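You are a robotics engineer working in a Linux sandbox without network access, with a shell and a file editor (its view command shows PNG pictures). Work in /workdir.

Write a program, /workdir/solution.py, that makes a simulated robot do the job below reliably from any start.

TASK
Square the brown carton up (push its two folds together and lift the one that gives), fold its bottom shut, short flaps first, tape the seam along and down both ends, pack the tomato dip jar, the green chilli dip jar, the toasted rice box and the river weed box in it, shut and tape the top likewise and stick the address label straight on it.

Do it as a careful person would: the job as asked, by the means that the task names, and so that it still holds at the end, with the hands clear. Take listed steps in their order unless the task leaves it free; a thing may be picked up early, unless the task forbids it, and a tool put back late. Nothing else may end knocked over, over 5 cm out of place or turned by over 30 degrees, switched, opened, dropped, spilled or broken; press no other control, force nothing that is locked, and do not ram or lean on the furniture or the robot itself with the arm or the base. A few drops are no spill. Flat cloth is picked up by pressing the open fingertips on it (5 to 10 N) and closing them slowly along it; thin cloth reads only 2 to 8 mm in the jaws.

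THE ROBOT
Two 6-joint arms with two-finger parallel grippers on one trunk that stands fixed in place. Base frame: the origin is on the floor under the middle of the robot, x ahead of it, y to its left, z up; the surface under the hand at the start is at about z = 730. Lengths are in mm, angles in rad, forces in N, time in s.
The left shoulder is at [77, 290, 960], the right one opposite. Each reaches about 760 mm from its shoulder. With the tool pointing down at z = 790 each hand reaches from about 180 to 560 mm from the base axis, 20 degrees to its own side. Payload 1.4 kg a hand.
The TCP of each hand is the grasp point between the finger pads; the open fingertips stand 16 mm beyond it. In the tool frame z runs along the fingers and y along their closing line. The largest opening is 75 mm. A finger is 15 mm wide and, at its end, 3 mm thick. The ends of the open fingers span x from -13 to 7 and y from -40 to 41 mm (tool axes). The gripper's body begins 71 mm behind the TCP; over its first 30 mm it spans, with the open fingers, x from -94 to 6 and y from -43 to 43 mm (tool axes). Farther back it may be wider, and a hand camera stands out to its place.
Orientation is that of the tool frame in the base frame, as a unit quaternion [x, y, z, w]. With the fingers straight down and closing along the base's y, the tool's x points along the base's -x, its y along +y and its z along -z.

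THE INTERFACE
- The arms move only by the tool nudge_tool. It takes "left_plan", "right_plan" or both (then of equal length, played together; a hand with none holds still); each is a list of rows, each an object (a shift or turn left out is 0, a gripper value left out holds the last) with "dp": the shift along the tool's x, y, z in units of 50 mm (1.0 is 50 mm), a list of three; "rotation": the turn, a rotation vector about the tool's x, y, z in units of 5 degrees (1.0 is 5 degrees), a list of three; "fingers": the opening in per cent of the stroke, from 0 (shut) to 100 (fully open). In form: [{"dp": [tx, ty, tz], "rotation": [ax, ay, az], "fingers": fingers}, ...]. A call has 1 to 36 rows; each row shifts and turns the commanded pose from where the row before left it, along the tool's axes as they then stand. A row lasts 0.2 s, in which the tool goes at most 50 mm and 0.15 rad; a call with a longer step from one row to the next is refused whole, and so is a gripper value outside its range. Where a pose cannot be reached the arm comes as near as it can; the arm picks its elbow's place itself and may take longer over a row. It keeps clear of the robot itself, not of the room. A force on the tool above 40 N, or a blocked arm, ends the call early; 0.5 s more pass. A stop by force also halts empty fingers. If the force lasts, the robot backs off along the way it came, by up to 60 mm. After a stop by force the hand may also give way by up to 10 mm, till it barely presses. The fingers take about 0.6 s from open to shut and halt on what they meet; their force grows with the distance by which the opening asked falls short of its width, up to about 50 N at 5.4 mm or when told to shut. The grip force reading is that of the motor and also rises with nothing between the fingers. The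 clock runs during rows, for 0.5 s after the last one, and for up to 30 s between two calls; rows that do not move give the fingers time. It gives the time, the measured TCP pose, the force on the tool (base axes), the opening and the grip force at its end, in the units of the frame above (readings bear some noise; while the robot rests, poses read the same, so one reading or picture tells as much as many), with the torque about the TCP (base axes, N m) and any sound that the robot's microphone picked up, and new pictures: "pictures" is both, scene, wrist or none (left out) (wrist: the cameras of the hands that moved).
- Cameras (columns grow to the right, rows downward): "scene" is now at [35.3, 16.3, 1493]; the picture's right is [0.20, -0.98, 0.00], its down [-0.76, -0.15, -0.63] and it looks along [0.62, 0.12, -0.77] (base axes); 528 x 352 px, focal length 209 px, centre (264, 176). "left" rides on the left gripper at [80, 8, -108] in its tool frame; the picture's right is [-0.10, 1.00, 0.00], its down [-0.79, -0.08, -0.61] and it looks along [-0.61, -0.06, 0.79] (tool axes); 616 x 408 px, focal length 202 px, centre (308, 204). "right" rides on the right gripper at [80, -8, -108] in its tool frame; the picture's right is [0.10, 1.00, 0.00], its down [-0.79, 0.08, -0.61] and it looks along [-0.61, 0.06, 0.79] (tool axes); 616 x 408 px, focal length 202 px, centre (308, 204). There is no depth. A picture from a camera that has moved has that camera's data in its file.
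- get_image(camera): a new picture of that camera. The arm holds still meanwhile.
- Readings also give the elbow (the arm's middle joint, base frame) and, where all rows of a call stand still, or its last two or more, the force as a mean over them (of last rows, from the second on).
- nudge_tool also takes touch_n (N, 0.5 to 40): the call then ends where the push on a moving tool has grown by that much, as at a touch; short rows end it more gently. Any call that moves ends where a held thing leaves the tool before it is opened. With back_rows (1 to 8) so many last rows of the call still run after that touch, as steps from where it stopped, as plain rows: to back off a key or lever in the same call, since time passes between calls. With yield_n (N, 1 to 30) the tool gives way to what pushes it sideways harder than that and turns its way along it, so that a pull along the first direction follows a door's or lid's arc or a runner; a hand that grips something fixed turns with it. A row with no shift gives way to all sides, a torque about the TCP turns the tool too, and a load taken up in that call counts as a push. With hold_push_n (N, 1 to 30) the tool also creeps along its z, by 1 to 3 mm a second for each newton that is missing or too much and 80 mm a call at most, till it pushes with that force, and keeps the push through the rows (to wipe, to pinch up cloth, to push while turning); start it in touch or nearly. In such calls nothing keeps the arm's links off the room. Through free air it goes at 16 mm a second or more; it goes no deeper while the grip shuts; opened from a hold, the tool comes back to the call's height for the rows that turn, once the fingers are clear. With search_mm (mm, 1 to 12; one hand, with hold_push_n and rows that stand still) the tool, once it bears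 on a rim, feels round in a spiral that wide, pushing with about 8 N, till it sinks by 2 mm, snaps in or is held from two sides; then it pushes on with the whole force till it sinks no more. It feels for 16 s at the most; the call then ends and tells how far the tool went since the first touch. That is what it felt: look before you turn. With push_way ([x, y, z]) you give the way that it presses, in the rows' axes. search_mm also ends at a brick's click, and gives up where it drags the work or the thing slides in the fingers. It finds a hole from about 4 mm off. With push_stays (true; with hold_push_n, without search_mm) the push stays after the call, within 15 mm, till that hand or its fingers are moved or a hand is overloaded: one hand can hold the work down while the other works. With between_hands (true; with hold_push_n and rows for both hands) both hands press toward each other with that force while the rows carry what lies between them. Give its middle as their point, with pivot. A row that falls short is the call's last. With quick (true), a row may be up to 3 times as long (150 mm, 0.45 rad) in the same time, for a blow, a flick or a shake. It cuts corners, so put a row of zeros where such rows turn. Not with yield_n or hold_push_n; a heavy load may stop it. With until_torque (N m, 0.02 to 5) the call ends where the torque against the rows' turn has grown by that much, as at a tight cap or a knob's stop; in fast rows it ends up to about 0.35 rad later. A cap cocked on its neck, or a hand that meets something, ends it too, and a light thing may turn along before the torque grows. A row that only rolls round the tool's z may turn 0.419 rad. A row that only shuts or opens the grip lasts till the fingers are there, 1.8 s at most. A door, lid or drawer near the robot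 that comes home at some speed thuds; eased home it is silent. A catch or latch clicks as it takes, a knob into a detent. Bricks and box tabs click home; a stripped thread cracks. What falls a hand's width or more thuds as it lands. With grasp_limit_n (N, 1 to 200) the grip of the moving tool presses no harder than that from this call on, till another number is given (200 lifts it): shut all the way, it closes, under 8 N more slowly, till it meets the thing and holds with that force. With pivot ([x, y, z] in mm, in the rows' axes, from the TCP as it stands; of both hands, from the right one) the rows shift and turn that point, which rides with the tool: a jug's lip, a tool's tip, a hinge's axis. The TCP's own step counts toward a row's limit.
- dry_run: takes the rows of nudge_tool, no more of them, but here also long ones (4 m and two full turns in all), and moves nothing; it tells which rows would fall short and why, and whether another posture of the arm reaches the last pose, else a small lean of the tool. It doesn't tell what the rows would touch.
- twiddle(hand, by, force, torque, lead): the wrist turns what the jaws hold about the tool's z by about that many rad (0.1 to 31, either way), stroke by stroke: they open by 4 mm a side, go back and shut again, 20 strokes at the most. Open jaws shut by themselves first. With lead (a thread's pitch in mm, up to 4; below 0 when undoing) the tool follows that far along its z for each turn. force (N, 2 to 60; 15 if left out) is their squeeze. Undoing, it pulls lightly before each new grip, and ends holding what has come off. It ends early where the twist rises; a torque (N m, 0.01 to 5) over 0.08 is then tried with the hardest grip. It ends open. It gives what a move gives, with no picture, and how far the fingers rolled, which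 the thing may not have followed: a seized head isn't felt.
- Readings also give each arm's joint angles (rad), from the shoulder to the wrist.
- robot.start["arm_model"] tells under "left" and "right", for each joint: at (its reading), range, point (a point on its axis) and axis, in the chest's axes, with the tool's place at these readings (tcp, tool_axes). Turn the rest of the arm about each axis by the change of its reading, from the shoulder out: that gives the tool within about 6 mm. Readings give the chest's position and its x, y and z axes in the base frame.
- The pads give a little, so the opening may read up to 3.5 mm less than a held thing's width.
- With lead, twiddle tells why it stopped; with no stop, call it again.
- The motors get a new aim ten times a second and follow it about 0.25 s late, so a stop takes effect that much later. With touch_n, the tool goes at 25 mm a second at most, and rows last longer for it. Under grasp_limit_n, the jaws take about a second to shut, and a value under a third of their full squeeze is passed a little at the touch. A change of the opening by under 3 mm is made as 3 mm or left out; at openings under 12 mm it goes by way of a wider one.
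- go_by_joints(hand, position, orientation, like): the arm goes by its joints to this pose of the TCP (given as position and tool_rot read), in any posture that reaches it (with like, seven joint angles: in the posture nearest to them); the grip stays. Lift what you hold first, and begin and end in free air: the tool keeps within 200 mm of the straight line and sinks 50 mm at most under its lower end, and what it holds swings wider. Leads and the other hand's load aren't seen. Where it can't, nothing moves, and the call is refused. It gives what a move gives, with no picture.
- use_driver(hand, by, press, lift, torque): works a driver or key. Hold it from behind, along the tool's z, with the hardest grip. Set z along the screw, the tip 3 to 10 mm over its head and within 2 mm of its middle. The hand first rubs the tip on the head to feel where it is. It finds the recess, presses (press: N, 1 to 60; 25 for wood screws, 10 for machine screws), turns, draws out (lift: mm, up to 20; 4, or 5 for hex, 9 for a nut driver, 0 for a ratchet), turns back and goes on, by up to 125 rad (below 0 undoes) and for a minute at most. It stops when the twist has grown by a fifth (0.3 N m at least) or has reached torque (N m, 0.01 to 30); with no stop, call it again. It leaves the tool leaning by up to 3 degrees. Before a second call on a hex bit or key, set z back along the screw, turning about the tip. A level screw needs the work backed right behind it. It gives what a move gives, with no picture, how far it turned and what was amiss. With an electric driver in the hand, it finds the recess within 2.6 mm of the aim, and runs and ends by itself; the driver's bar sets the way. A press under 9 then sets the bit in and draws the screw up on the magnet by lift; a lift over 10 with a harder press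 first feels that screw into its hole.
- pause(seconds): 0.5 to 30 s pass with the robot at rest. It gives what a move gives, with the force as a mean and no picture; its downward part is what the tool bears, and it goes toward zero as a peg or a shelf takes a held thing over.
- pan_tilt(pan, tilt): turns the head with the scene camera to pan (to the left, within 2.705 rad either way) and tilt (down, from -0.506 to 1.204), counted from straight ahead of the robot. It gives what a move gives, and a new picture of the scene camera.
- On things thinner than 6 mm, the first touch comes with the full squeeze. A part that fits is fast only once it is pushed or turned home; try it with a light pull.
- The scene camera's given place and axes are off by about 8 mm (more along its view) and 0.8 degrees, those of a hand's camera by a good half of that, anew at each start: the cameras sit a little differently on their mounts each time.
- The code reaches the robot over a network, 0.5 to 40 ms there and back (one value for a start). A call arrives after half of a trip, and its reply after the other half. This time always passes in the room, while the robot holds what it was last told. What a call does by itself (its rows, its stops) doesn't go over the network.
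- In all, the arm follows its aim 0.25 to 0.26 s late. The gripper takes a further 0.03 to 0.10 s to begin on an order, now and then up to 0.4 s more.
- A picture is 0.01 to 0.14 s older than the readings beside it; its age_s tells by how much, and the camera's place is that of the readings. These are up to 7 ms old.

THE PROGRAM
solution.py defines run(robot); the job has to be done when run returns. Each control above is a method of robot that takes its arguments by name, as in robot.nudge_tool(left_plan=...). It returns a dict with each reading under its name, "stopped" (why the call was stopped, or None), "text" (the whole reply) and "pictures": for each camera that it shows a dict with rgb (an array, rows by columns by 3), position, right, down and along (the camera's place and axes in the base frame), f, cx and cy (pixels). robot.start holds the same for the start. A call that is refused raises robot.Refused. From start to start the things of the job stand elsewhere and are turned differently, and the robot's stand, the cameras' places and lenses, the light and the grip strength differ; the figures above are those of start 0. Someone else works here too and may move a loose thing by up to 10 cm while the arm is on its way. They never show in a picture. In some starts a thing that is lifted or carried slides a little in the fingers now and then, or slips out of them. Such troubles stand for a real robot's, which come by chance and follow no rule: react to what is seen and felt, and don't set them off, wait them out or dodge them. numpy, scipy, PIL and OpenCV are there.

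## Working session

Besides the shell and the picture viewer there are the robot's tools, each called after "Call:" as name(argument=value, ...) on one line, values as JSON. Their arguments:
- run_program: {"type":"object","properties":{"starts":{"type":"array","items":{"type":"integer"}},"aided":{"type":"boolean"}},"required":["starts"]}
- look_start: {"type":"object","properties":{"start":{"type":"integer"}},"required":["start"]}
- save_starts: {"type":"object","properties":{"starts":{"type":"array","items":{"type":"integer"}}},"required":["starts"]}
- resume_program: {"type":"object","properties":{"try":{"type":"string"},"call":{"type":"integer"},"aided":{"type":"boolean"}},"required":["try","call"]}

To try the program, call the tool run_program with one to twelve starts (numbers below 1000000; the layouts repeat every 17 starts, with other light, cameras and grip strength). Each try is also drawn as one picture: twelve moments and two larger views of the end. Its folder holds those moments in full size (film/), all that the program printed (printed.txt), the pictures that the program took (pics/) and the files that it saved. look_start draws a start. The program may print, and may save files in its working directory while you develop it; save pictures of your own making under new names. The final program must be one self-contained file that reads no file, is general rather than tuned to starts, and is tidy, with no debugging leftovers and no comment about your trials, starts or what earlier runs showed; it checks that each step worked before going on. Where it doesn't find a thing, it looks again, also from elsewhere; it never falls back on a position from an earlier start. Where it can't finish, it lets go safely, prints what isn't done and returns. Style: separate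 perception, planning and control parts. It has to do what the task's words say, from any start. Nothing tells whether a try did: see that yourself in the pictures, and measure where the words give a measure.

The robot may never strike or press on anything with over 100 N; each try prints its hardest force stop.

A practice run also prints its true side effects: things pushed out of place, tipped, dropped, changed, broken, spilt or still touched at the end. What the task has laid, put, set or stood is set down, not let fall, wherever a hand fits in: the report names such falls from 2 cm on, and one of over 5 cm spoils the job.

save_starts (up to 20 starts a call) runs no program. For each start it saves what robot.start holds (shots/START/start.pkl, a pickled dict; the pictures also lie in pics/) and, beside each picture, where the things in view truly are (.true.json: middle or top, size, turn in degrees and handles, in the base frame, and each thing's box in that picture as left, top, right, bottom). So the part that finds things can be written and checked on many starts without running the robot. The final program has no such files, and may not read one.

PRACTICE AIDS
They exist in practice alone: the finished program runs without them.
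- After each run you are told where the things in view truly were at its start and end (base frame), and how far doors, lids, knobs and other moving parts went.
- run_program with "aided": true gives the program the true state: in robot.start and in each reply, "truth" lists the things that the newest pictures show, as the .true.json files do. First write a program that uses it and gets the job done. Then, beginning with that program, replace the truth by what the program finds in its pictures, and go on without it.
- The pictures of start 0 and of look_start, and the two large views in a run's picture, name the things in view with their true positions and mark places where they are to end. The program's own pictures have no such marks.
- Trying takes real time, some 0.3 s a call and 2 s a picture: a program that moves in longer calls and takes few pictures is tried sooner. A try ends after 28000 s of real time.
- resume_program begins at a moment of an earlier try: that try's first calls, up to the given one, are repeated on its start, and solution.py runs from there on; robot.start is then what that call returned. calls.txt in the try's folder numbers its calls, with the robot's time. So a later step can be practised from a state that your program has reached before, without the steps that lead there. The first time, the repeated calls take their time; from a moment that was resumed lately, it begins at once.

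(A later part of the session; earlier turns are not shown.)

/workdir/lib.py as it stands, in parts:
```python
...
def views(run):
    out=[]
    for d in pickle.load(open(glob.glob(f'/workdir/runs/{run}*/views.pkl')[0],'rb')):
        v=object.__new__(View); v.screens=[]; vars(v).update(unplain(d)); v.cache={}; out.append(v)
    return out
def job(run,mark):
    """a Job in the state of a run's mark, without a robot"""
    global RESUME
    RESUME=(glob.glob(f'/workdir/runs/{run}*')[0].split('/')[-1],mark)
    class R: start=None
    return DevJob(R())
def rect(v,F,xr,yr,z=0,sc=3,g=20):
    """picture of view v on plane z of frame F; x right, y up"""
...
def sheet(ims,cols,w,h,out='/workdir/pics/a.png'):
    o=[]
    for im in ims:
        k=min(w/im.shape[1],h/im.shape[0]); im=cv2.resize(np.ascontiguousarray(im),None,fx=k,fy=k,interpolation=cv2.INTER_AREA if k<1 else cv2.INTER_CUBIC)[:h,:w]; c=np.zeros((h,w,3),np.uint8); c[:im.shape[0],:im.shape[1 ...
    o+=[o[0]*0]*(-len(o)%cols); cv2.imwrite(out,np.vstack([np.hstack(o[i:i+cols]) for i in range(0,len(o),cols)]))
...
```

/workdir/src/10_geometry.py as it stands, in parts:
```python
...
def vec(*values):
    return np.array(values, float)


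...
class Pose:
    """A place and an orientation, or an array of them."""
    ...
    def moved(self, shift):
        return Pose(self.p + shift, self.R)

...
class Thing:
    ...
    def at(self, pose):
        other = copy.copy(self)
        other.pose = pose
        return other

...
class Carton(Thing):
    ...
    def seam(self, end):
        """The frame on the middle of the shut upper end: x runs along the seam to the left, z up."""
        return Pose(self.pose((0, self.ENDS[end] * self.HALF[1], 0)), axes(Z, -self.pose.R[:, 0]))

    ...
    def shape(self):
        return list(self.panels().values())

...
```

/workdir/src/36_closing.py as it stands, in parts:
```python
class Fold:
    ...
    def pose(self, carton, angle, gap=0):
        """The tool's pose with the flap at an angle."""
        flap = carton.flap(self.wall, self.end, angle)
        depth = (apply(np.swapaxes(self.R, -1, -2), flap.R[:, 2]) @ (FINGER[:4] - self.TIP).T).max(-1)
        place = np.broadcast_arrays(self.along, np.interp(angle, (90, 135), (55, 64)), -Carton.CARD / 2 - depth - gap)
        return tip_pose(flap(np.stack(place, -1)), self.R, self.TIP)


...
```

View /workdir/runs/097_start5/film.png

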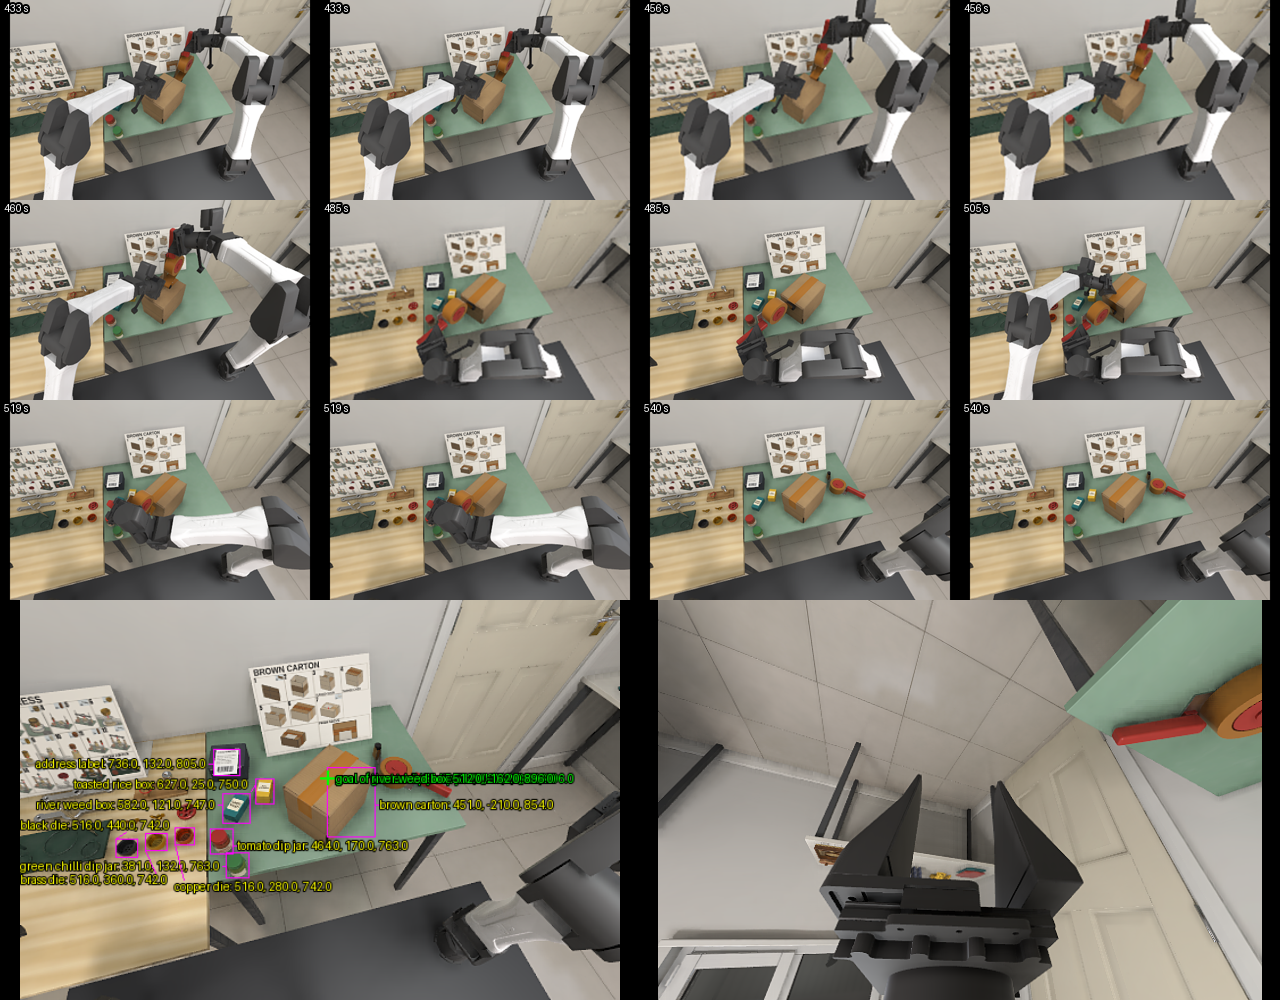

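```bash
cd /workdir && cat > t.py <<'E'
from lib import *
V=views('097'); print([(v.camera if hasattr(v,'camera') else v.name,v.n) for v in V])
v=[v for v in V if v.n==461][0]
j=job('097','laid'); c=j.carton; c=c.at(c.pose.moved(vec(5,-7,0))); s=c.seam('bottom')
top=rect(v,s,(-130,130),(-90,90),0,2.5)
F=s*Pose((103,0,0),np.column_stack([-Y*1.,Z*1.,-X*1.]))
wall=rect(v,F,(-90,90),(-150,20),0,2.5)
im=cv2.imread('runs/097_start5/film/11_540s.png'); print(im.shape); h,w=im.shape[:2]
sheet([top,wall,im[int(.3*h):int(.7*h),int(.35*w):int(.7*w)]],3,480,400)
E
python t.py
```

```text
[('scene', 407), ('scene', 422), ('scene', 440), ('scene', 449), ('right', 459), ('scene', 461), ('left', 462), ('right', 463)]
(400, 640, 3)
```

View /workdir/pics/a.png

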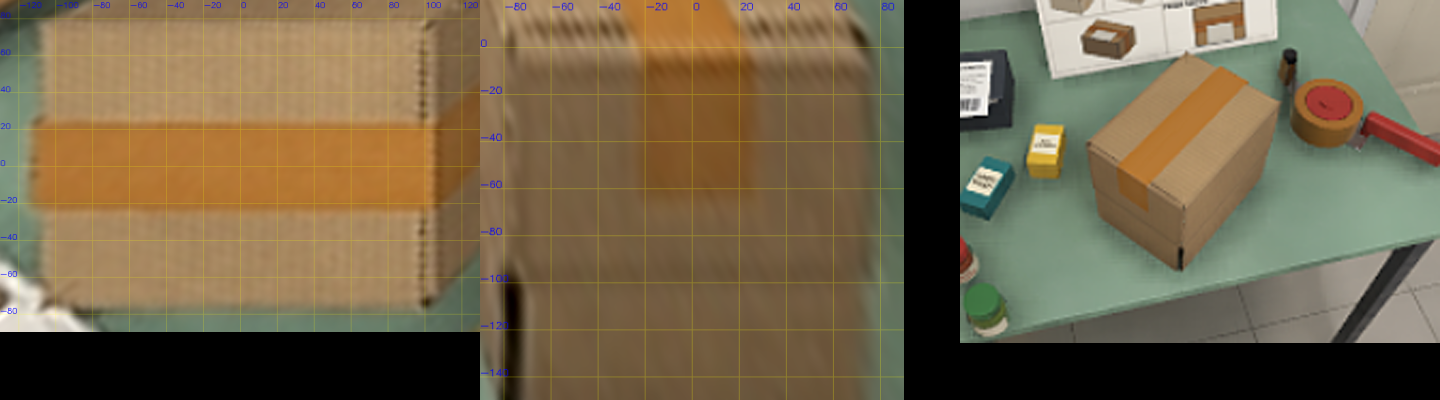

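```bash
cd /workdir && grep -n "^def \|^class " old/xlib.py | head -40; awk '/^def plan_pinch/,/^def [a-oq-z]/' old/xlib.py | head -90; ls old
```

```text
1:def plan_pinch(b,c,path,axis,lead,at=vec(0,0,0)):
27:def pinch(b,c,path,axis,lead,at=vec(0,0,0),F=6,peek=()):
40:def shift_by_flap(b,c,goal,end,walls=('front','back','left','right')):
59:def hold_flap(b,c,arm,wall,end,towards,turn=0):
73:def flap_torque(wall,a):
79:def touching(F,Rm,u,rho):
87:def pushed_to(c,wall,end,pose):
92:def plan_push(b,c,arm,wall,end,target,along,other=True):
111:def crease(b,c,arm,wall,end,target,holder,along=0,pin=6,log=True):
130:def relax(b,c,arm,at,a,back,holder=None):
135:def turn_flap(b,c,arm,wall,end,g,angles):
138:def let_go(b,c,arm,wall,end,g,angles):
142:def plan_shut(b,c,end,x,arm):
154:def gun_at(S,u,h,tilt):
159:def standing(x,y,hd,end):
164:def gun_pose(b):
167:def take_gun(b,G,g,c):
173:def lay_gun(b,G,g):
178:def shut_both(b,c,end,x=-55):
191:def seam(c,end):
195:def gun_balls(g):
198:def tape_truth(b):
203:def roll(b,S,g,path,tag='',speed=45):
214:def plan_press(b,c,S,g,gun_poses):
def plan_pinch(b,c,path,axis,lead,at=vec(0,0,0)):
    """axis: carton axis from left hand to right hand"""
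    L,R=b.left,b.right; out={}
    half=abs(axis@Carton.HALF)
    F=axes(axis,Y)   # z along pinch axis
    for arm,sg in ((L,1),(R,-1)):
        n=sg*axis    # pushing direction
        if arm is lead:
            a,s=grid(range(-45,46,5),range(0,360,10))
            Rr=axes(n,Y)@rz(s)@ry(a); tip=np.stack([np.where(a>0,-13,7)*(a!=0),0*a,0*a+16],-1)
            G=tip_pose(at-n*half,Rr,tip); P=[p*G for p in path]; op=66; cost=np.abs(a)/300
        else:
            a,s,r=grid((35,50,65),range(-60,61,20),range(0,360,20))
            Rr=axes(path[0].R@n,Z)@rz(s)@ry(-a)@rz(r)
            nl=np.swapaxes(Rr,1,2)@(path[0].R@n); tip=np.stack([np.where(nl[:,0]>0,7,-13),np.sign(nl[:,1])*3,0*a+16],-1)
            P=[tip_pose(p(at-n*half),rz(heading(p.R@n)-heading(path[0].R@n))@Rr,tip) for p in path]; op=0; cost=a/300+np.abs(s)/400
        m=np.full(len(a),1.)
        for i,(p,Pi) in enumerate(zip(path,P)):
            k=np.nonzero(m>0)[0]
            sp=b.space(arm,op,other=False); sp.near=c.copy(p).solids()
            row=[Pi[k]]+([Pi[k].moved(-30*p.R@n)] if i in (0,len(path)-1) else [])+([P[i-1][k]] if i else [])
            m[k]=np.minimum(m[k],sp.rate(Pose.stack(row[:2] if i in (0,len(path)-1) else row[:1],1),enough=12))
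        i=int(np.argmax(m-cost)); print(arm.name,'a',a[i],'s',s[i],'merit',round(m[i],2))
        out[arm]=([Pi[i] for Pi in P],tip[i],op,n)
    return out

def pinch(b,c,path,axis,lead,at=vec(0,0,0),F=6,peek=()):
    L,R=b.left,b.right
    plan=plan_pinch(b,c,path,axis,lead,at)
    def step(i,gap,f,w=0):
        return {a.name:Go(P[i].moved(-gap*path[i].R@n),push=f*path[i].R@n+w*Z,at=tip) for a,(P,tip,op,n) in plan.items()}
    for a,(P,tip,op,n) in plan.items(): b.go(a,P[0].moved(-30*path[0].R@n),op,carton=c)
    b.move(**step(0,10,0)); b.settle(L,R); b.state('near')
    b.move(**step(0,0,0),speed=40); b.move(**step(0,0,F),speed=50); b.state('pinch'); b.box()
    for i in range(1,len(path)):
        b.move(**step(i,0,F,.6*(i<len(path)-1)),speed=90,spin=.5)
        if i in peek: b.state(); b.box(i); print('      want',path[i].p.round(0),(100*path[i].R[:,1]).round(0))
    b.move(**step(-1,0,0),speed=50); b.move(**step(-1,30,0),speed=60); b.box('free')

def shift_by_flap(b,c,goal,end,walls=('front','back','left','right')):
36_vA.py
62_vA.py
cal1.pkl
cal1.py
cal2.py
cal3.py
cal4.py
cal5.pkl
cal5.py
cal6.py
calib0.pkl
calib11.pkl
calib13.pkl
calib5.pkl
calib5_old.pkl
calib7.pkl
dev.py
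kin.py
plib.py
src_070
src_071
src_v1
stiff.py
t_survey.py
x1.py
xlib.py
```

```bash
cd /workdir && awk '/^class Thing/,0' src/10_geometry.py
```

```text
class Thing:
    """A rigid thing: the solids that fill it, and those (marks) that show its paints."""
    PRINT, SQUEEZE, GIRTH = 0.0, 200.0, 45.0
    WEIGHT, BALANCE = 0.0, np.zeros(3)

    def __init__(self, name, shape, paints=(), marks=None, turns=range(0, 180, 15)):
        self.name, self.shape, self.paints, self.turns = name, shape, paints, turns
        self.marks, self.pose = marks or shape, on_table(0, 0, 0)

    def at(self, pose):
        other = copy.copy(self)
        other.pose = pose
        return other

    def changed(self, change):
        return self.at(twisted(self.pose, change))

    def bodies(self):
        return [self.pose(mark.vertices()) for mark in self.marks]

    def solids(self):
        return [solid.placed(self.pose) for solid in self.shape]

    def balls(self, frame):
        """Balls that stand in for the thing, in the frame of the hand that carries it."""
        return np.vstack([solid.placed(frame.inverse()).balls(24) for solid in self.solids()])

    def gap(self, solids, poses=None):
        """How far the thing is from some solids, or would be at each of some poses."""
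        balls = np.vstack([solid.balls(36) for solid in self.shape])
        poses = self.pose if poses is None else poses[:, None]
        return (distance(solids, poses(balls[:, :3])) - balls[:, 3]).min(-1) - 5


class Gripped(Thing):
    """A thing in a hand. It shifts and turns along the tool's axes."""

    def __init__(self, thing, grip, tool):
        super().__init__(thing.name, thing.shape, thing.paints, thing.marks)
        self.pose, self.tool = tool * grip.inverse(), tool

    def changed(self, change):
        return self.at(self.tool * twisted(Pose(), change) * self.tool.inverse() * self.pose)


class Jar(Thing):
    def __init__(self, name, paint):
        super().__init__(name, [Solid(Pose((0, 0, 33)), (52, 52, 66), True)], [paint],
                         [Solid(Pose((0, 0, 58.5)), (43.5, 43.5, 15), True)], turns=[0])


class Packet(Thing):
    """A small box. A white print, so many mm long, parts its paint."""
    PRINT, SQUEEZE, GIRTH = 50.0, 12.0, 42.0

    def __init__(self, name, paint, size):
        middle = Pose((0, 0, size[2] / 2))
        super().__init__(name, [Solid(middle, size)], [paint, "white"], [Solid(middle, vec(*size) - (1, 1.5, 1))])


GOODS = [Jar("tomato dip jar", "red"), Jar("green chilli dip jar", "green"),
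         Packet("river weed box", "teal", (45, 85, 35)), Packet("toasted rice box", "yellow", (45, 75, 40))]


class Label(Thing):
    """The address label. Its y runs along it, away from the end that overhangs the feeder."""
    WIDTH, LENGTH, FEEDER_TOP = 76.0, 114.0, 75.0

    def __init__(self):
        super().__init__("address label", [Solid(Pose(), (self.WIDTH + 1, self.LENGTH + 1, 0.2))], ["white"])
        self.pose = on_table(0, 0, 0, self.FEEDER_TOP)

    def feeder(self):
        return Thing("label feeder", [block((-60, 60), (-34, 84), (-self.FEEDER_TOP, 0))]).at(self.pose)


class Gun(Thing):
    """The tape gun. Its frame is under its middle as it lies, x toward its head."""
    ROLLER, ROLLER_RADIUS = vec(141, -50, 29), 12.0
    GIRTH, WEIGHT, BALANCE = 22.0, 4.3, vec(30, -5, 25)
    ROLL, HANDLE = vec(38, 10, 29), vec(-86.5, -17, 29)

    def __init__(self):
        shape = [Solid(Pose(self.ROLL), (105, 105, 56), True), Solid(Pose(self.HANDLE), (134, 22, 36)),
                 Solid(Pose(self.ROLLER), (24, 24, 56), True), Solid(Pose((118, -26, 29), rz(-55)), (50, 20, 56)),
                 Solid(Pose((0, -3, 3)), (70, 50, 6))]
        marks = [Solid(Pose(self.ROLL + (0, 0, 25)), (73, 73, 1), True), Solid(Pose(self.HANDLE), (127.5, 17.5, 29.5))]
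        super().__init__("tape gun", shape, ["red"], marks, turns=range(0, 360, 8))


class Carton(Thing):
    """The carton. Its frame lies in the middle of the squared walls: x runs from the
    left wall to the right, y from the bottom to the top, z from front to back."""
    LENGTH, WIDTH, CARD, FLAP = 210.0, 150.0, 3.5, 75.0
    HINGE = {"front": 48.0, "right": 44.5, "back": 48.0, "left": 44.5}
    ENDS = {"bottom": -1, "top": 1}
    HALF = vec(LENGTH / 2 + CARD, 48 + CARD / 2, WIDTH / 2 + CARD)
    FLAT = 2.1

    def __init__(self, pose=on_table(0, 0, 0, HALF[2] + 2.2), shear=FLAT):
        self.name, self.paints, self.turns = "carton", ["card", "tape"], range(0, 180, 6)
        self.pose, self.shear = pose, shear
        self.flaps = {(wall, end): 0.0 for wall in self.HINGE for end in self.ENDS}

    def folded(self, flaps=(), shear=None):
        other = copy.copy(self)
        other.flaps, other.shear = {**self.flaps, **dict(flaps)}, self.shear if shear is None else shear
        return other

    def changed(self, change):
        """After the pose, a change may go on with the shear and the eight flaps."""
        other = super().changed(change)
        if len(change) == 6:
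            return other
        return other.folded(zip(self.flaps, np.add(list(self.flaps.values()), change[7:])), self.shear + change[6])

    def corners(self):
        """The four upright creases: front left, front right, back right, back left."""
        a, b = vec(-self.LENGTH / 2, 0, -self.WIDTH / 2), vec(self.LENGTH / 2, 0, -self.WIDTH / 2)
        side = self.WIDTH * vec(cos(self.shear), 0, sin(self.shear))
        return [a, b, b + side, a + side]

    def wall(self, name):
        """A wall's frame in the carton's: x along it, y up it, z inward. Also its length."""
        corners, i = self.corners(), list(self.HINGE).index(name)
        a, b = corners[i], corners[(i + 1) % 4]
        R = ry(-(0, self.shear, 180, self.shear + 180)[i])
        return Pose((a + b) / 2 - R[:, 2] * self.CARD / 2, R), norm(b - a)

    def hinge(self, name, end, angle=None):
        sign = self.ENDS[end]
        angle = self.flaps[name, end] if angle is None else angle
        return Pose((0, sign * self.HINGE[name], 0), np.diag([sign, sign, 1.0]) @ rx(angle))

    def flap(self, name, end, angle=None):
        """A flap's frame in the room: at its hinge, y out along it, z to its inner face."""
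        return self.pose * self.wall(name)[0] * self.hinge(name, end, angle)

    def panels(self):
        """The twelve boards as solids in the carton's frame."""
        panels = {}
        for name, hinge in self.HINGE.items():
            frame, length = self.wall(name)
            panels[name, "wall"] = Solid(frame, (length, 2 * hinge, self.CARD))
            for end in self.ENDS:
                panels[name, end] = Solid(frame * self.hinge(name, end) * Pose((0, self.FLAP / 2, 0)),
                                          (length - 2 * self.CARD, self.FLAP, self.CARD))
        return panels

    LOOSE = np.concatenate([[10, 10, 2], np.radians([1.5, 1.5, 6]), [6], [6] * 8])

    def standing(self, place, end):
        """Its pose on a place with that end up: the bottom while all is open, or the top once the bottom is shut."""
        height = self.HINGE["front"] + self.FLAP + 0.5 if end == "bottom" else self.HALF[1]
        return place * Pose(height * Z, rx(90 * self.ENDS[end]))

    def seam(self, end):
        """The frame on the middle of the shut upper end: x runs along the seam to the left, z up."""
        return Pose(self.pose((0, self.ENDS[end] * self.HALF[1], 0)), axes(Z, -self.pose.R[:, 0]))

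    @staticmethod
    def long_walls(end):
        """The near and the far wall of the carton at the work place, with that end up."""
        return ("front", "back")[::-Carton.ENDS[end]]

    @staticmethod
    def rest_after(angle):
        """The angle that a flap springs back to after it was bent."""
        return 0.6 * np.sign(angle) * max(0, abs(angle) - 10)

    @staticmethod
    def bending_force(angle, rest):
        """The force near a short flap's edge that bends it from its rest to an angle."""
        return 0.4 + 0.1 * min(angle - rest, 0.4 * angle + 6)

    def pushed_to(self, name, end, tool):
        """The angle to which the shut fingers at a pose have pushed a flap."""
        _, out, inward = self.flap(name, end, 0).local(tool(FINGER)).T
        reach = np.hypot(out, inward)
        angles = np.degrees(np.arctan2(inward, out) + self.CARD / 2 / reach)
        return wrap(angles[reach <= max(self.FLAP, reach.min() + 1)] - 90).max() + 90

    def gripped_at(self, name, end, tool):
        """The angle of a flap that lies between the pads of a tool."""
        _, out, inward = self.flap(name, end, 0).R.T @ tool.R[:, 1]
        return (np.degrees(np.arctan2(-out, inward)) + 60) % 180 - 60

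    def outline(self):
        """Points round the flat carton, in its frame."""
        x, y = grid(np.linspace(-105, 255, 9), np.linspace(-123, 123, 7))
        return np.column_stack([x, y, 0 * x + 6 - self.HALF[2]])[(np.abs(x - 75) > 179) | (np.abs(y) > 122)]

    @property
    def shape(self):
        return list(self.panels().values())

    marks = shape
```

```bash
cd /workdir; ls runs/069*/; cat runs/069*/printed.txt | cut -c1-200 | head -60; sed -n 1,30p src/30_planning.py
```

```text
calls.txt
film
film.png
pics
printed.txt
snaps.pkl
solution.py
views.pkl
[491]  box [ 449. -154.  852.] X [ 26. -96.  -0.] Y [   2.    1. -100.] shear 89 Fb=89 Ft=-27 Rb=90 Bb=90 Lb=90
left 25.0 0.0 75.0 [ 10.9 -40.8  90.6] [ 6.5 -3.  16. ]
   anchor left 0.3
right 35.0 -60.0 0.0 [57.4 -0.  81.9] [ 6.5  3.  16. ]
   anchor right 1.8
[498] pinch [ 448. -153.  852.] X [ 26. -97.   0.] Y [   3.    1. -100.] [-106.   11.  -46.] [112.  18. -50.] [-2.  2. -4.] [ 2. -2.  1.]
[500] (8, 25) [ 459. -151.  863.] X [ 23. -97.   1.] Y [-11.  -4. -99.] [-107.    9.  -50.] [112.  16. -49.] [-1.  2.  2.] [ 4. -1.  5.]
[502] (25, 50) [ 474. -147.  874.] X [ 24. -97.   0.] Y [-36.  -9. -93.] [-107.    9.  -49.] [112.  14. -48.] [-1.  1.  2.] [ 4. -1.  6.]
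[504] (40, 70) [ 449. -156.  839.] X [ 24. -97.   5.] Y [-97. -24.  -1.] [-107.    7.  -72.] [112.   8. -54.] [-1.  1.  1.] [ 4. -1.  7.]
[506] (50, 82) [ 420. -162.  808.] X [ 26. -97.   0.] Y [-97. -26.  -0.] [ -99.  -32. -118.] [  99.  -28. -105.] [-1. 11. -7.] [  8. -12.   3.]
[508] (60, 60) [ 420. -162.  808.] X [ 26. -97.   0.] Y [-97. -26.  -0.] [ -99.  -40. -101.] [ 97. -37. -88.] [  1.  11. -11.] [  9. -13.  -2.]
[510] (70, 35) [ 424. -161.  811.] X [ 26. -97.  -0.] Y [-96. -26.   6.] [-98. -42. -79.] [ 96. -41. -82.] [ -0.  12. -15.] [  6. -15. -19.]
[512] (70, 17) [ 426. -160.  812.] X [ 26. -97.   0.] Y [-96. -26.   8.] [-93. -41. -79.] [ 97. -41. -82.] [ -5.  16. -32.] [  2. -15. -36.]
[515] free [ 424. -144.  831.] X [ 25. -95.  18.] Y [-97. -24.  11.] [-98. -44. -79.] [155. -45.  -2.] [ -9.   7. -29.] [-1. -1. -3.]
calls 515


# ======================================================================
# Planning
# ======================================================================

def hand_balls(opening):
    """Balls (x, y, z, radius) that fill the gripper, in the tool's frame; fingertips first."""
    balls = []
    for z, xs, out, radius in ((13, (-9, 2), 1.5, 3), (4, (-14, -6, 2), 1.5, 4), (-10, (-25, -12, 0), 2, 6),
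                               (-28, (-44, -24, -3), 5, 9), (-55, (-80, -57, -33, -8), 11, 14)):
        balls += [(x, side * (opening / 2 + out), z, radius) for side in (1, -1) for x in xs]
    balls += [(x, y, -84, 16) for x in (-80, -56, -32, -8) for y in (-29, 0, 29)]
    balls += [(-44, 0, z, 31) for z in (-115, -140, -170)]
    balls += [(x, 0, -118, 10) for x in (0, 25, 50)] + [(86, 0, -116, 24)]
    return np.array(balls, float)


TIP_BALLS, FINGER_BALLS = 10, 22
ARM_RADII = vec(34, 44, 36, 36, 38, 40, 58, 42, 42)


def body_balls(model, q, opening, held=None):
    """Centres and radii of the balls that fill an arm and what it holds."""
    tool, points, directions = model.links(q)
    hand = hand_balls(opening)
    hand = hand if held is None else np.vstack([hand, held])
    centres = tool.p[..., None, :] + hand[:, :3] @ np.swapaxes(tool.R, -1, -2)
    shoulder, elbow, wrist, swivel = np.moveaxis(points[..., 1:5, :], -2, 0)
    arm = [swivel - 68 * model.chain.side * directions[..., 4, :]]
```

```bash
cd /workdir && grep -n "def foremost" -A12 src/10_geometry.py; grep -n "def leading" -B1 -A8 src/10_geometry.py; grep -n "^FINGER" -A4 src/10_geometry.py; grep -n "def joined" -A6 src/30_planning.py; cat src/45_eyes.py
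```

```text
184:def foremost(R, way):
185-    """The corner of the shut fingertips that leads along a way."""
186-    return FINGER[np.argmax(apply(np.swapaxes(R, -1, -2), way) @ FINGER[:4].T, -1)]
187-
188-
189-def tip_pose(point, R, tip=FINGERTIP):
190-    """The tool pose that puts a point of the tool at a place."""
191-    return Pose(point - apply(R, tip), R)
192-
193-
194-class Chain:
195-    """An arm's kinematics as its motors tell them."""
196-    JOINTS = [0, 1, 3, 4, 5, 6]
293-
294:    def leading(self, pose, force, at):
295-        """Where the command stands while a point of the tool at a pose exerts a force."""
296-        q = self.inverse(pose)[0]
297-        return self.forward(q + self.torques(q, force, at) * self.GIVE)
298-
299-    def stiffness(self, q, at):
300-        """Force per mm at a point of the tool."""
301-        levers = self.torques(q, np.eye(3), at)
302-        return np.linalg.inv(1000 * levers.T @ (levers * self.GIVE[:, None]))
171:FINGERTIP = vec(0, 0, 16)
172-
173-
174-def finger_outline():
175-    """Points on the four long edges of the shut fingers, in the tool's frame; the tip's corners first."""
--
181:FINGER = finger_outline()
182-
183-
184-def foremost(R, way):
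185-    """The corner of the shut fingertips that leads along a way."""
36:def joined(balls):
37-    """Rows of sets of balls as one set."""
38-    centres, radii = balls
39-    return centres.reshape(-1, 3), np.tile(radii, len(centres))
40-
41-
42-def distance_to(solids, centres, radii):


class Eyes:
    """Takes pictures and keeps the world up to date with them."""
    HEAD = ((-0.25, 0.95), (0.3, 0.85), (-0.8, 1.0))

    def __init__(self, rig, world):
        self.rig, self.world = rig, world

    def screened(self, views, name):
        for view in views:
            view.screens = self.world.solids("table", "surroundings", "label feeder", name)
        return views

    def allowed(self, name):
        """A test for places at which a thing of that name may be."""
        others = self.world.solids("table", "surroundings", "carton", name)
        return lambda point: self.world.table.in_use(point) and (
            name == "address label" or distance(others, vec(*point[:2], TABLE + 20)) > 0)

    def search(self, view, thing):
        fit = search(self.screened([view], thing.name)[0], thing, self.allowed(thing.name))
        return fit and fit.thing

    def fit(self, views, thing, spread=leeway(10, 6), reach=20):
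        """The thing near where it is thought to be, or None."""
        fit = Fit(self.screened(views, thing.name), thing, spread, reach)
        return fit if fit.quality > 0.6 and fit.count > 10 else None

    def find(self, thing, *arms, spread=leeway(10, 6)):
        """A thing as some hands' cameras and the scene camera show it now, or None."""
        views = [self.rig.look(arm.name) for arm in arms]
        fit = self.fit(views, thing, spread) if views and not isinstance(thing, Carton) else None
        if fit is None or fit.count < 25:
            views.append(self.rig.look("scene"))
            fit = self.fit(views, thing, spread)
        for view in views[::-1] * (fit is None):
            guess = self.search(view, thing)
            fit = guess and self.fit(views, guess, spread)
            if fit:
                break
        return fit and self.world.put(fit.thing)

    def check_grip(self, arm):
        """See how a thing has slid in the fingers."""
        thing, hold = arm.holds
        if abs(arm.width - thing.GIRTH) > 10:
            raise Trouble(f"the {thing.name} slipped out of the fingers")
        arm.held = None
        views = [self.rig.look(arm.name), self.rig.look("scene")]
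        expected = Gripped(thing, hold.pose, arm.pose)
        fit = self.fit(views, expected, vec(6, 0.5, 6, *np.radians([0.5, 5, 0.5])), 14)
        arm.take(thing.at((fit.thing if fit else expected).pose), hold)

    def find_table(self):
        """Find the table and what can be seen on it. Returns the picture."""
        for pan, tilt in self.HEAD:
            self.rig.call("pan_tilt", pan=pan, tilt=tilt)
            view = self.rig.look("scene")
            try:
                self.world.set_table(Table(view))
            except Trouble:
                continue
            for kind in (Carton(), Gun(), Label(), *GOODS):
                self.discover(view, kind)
            return view
        raise Trouble("the table was not found")

    def discover(self, view, kind):
        thing = self.search(view, kind)
        if isinstance(thing, Carton):
            thing = right_way_round(view, thing)
        if isinstance(thing, Label):
            thing = thing.at(thing.pose * Pose(R=rz(180 * (thing.pose.R[:, 1] @ self.world.table.pose.R[:, 0] < 0))))
            self.world.put(thing.feeder())
        return thing and self.world.put(thing)

    def calibrate(self, first, views):
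        """Calibrate with the things that stayed put from a first scene picture to now. False if the carton did not."""
        last, things = self.rig.look("scene"), []
        for name in ("carton", "tape gun", "address label", *[good.name for good in GOODS]):
            fits = [name in self.world.things and self.fit([view], self.world[name]) for view in (first, last)]
            if all(fits) and np.all(np.less(fits[0].thing.pose.gap(fits[1].thing.pose), (4, 0.1))):
                things.append(self.world[name])
            elif name == "carton":
                return False
        views, before = [first, *views], first.pose
        first.screens = []
        if len(self.rig.calibration.fit(views, things[:1], 18)) < 0.6 * len(views):
            return False
        for thing in things[1:]:
            thing.pose = Pose(first.at_height(first.project(thing.pose.p, before)[0], thing.pose.p[2]), thing.pose.R)
        for doubt in (5, 2):
            self.rig.calibration.fit(views, things, doubt)
        if "address label" in self.world.things:
            self.world.put(self.world["address label"].feeder())
        for arm in self.rig.arms.values():
            arm.q_goal = arm.model.true_joints(arm.q_command)
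        return True
```

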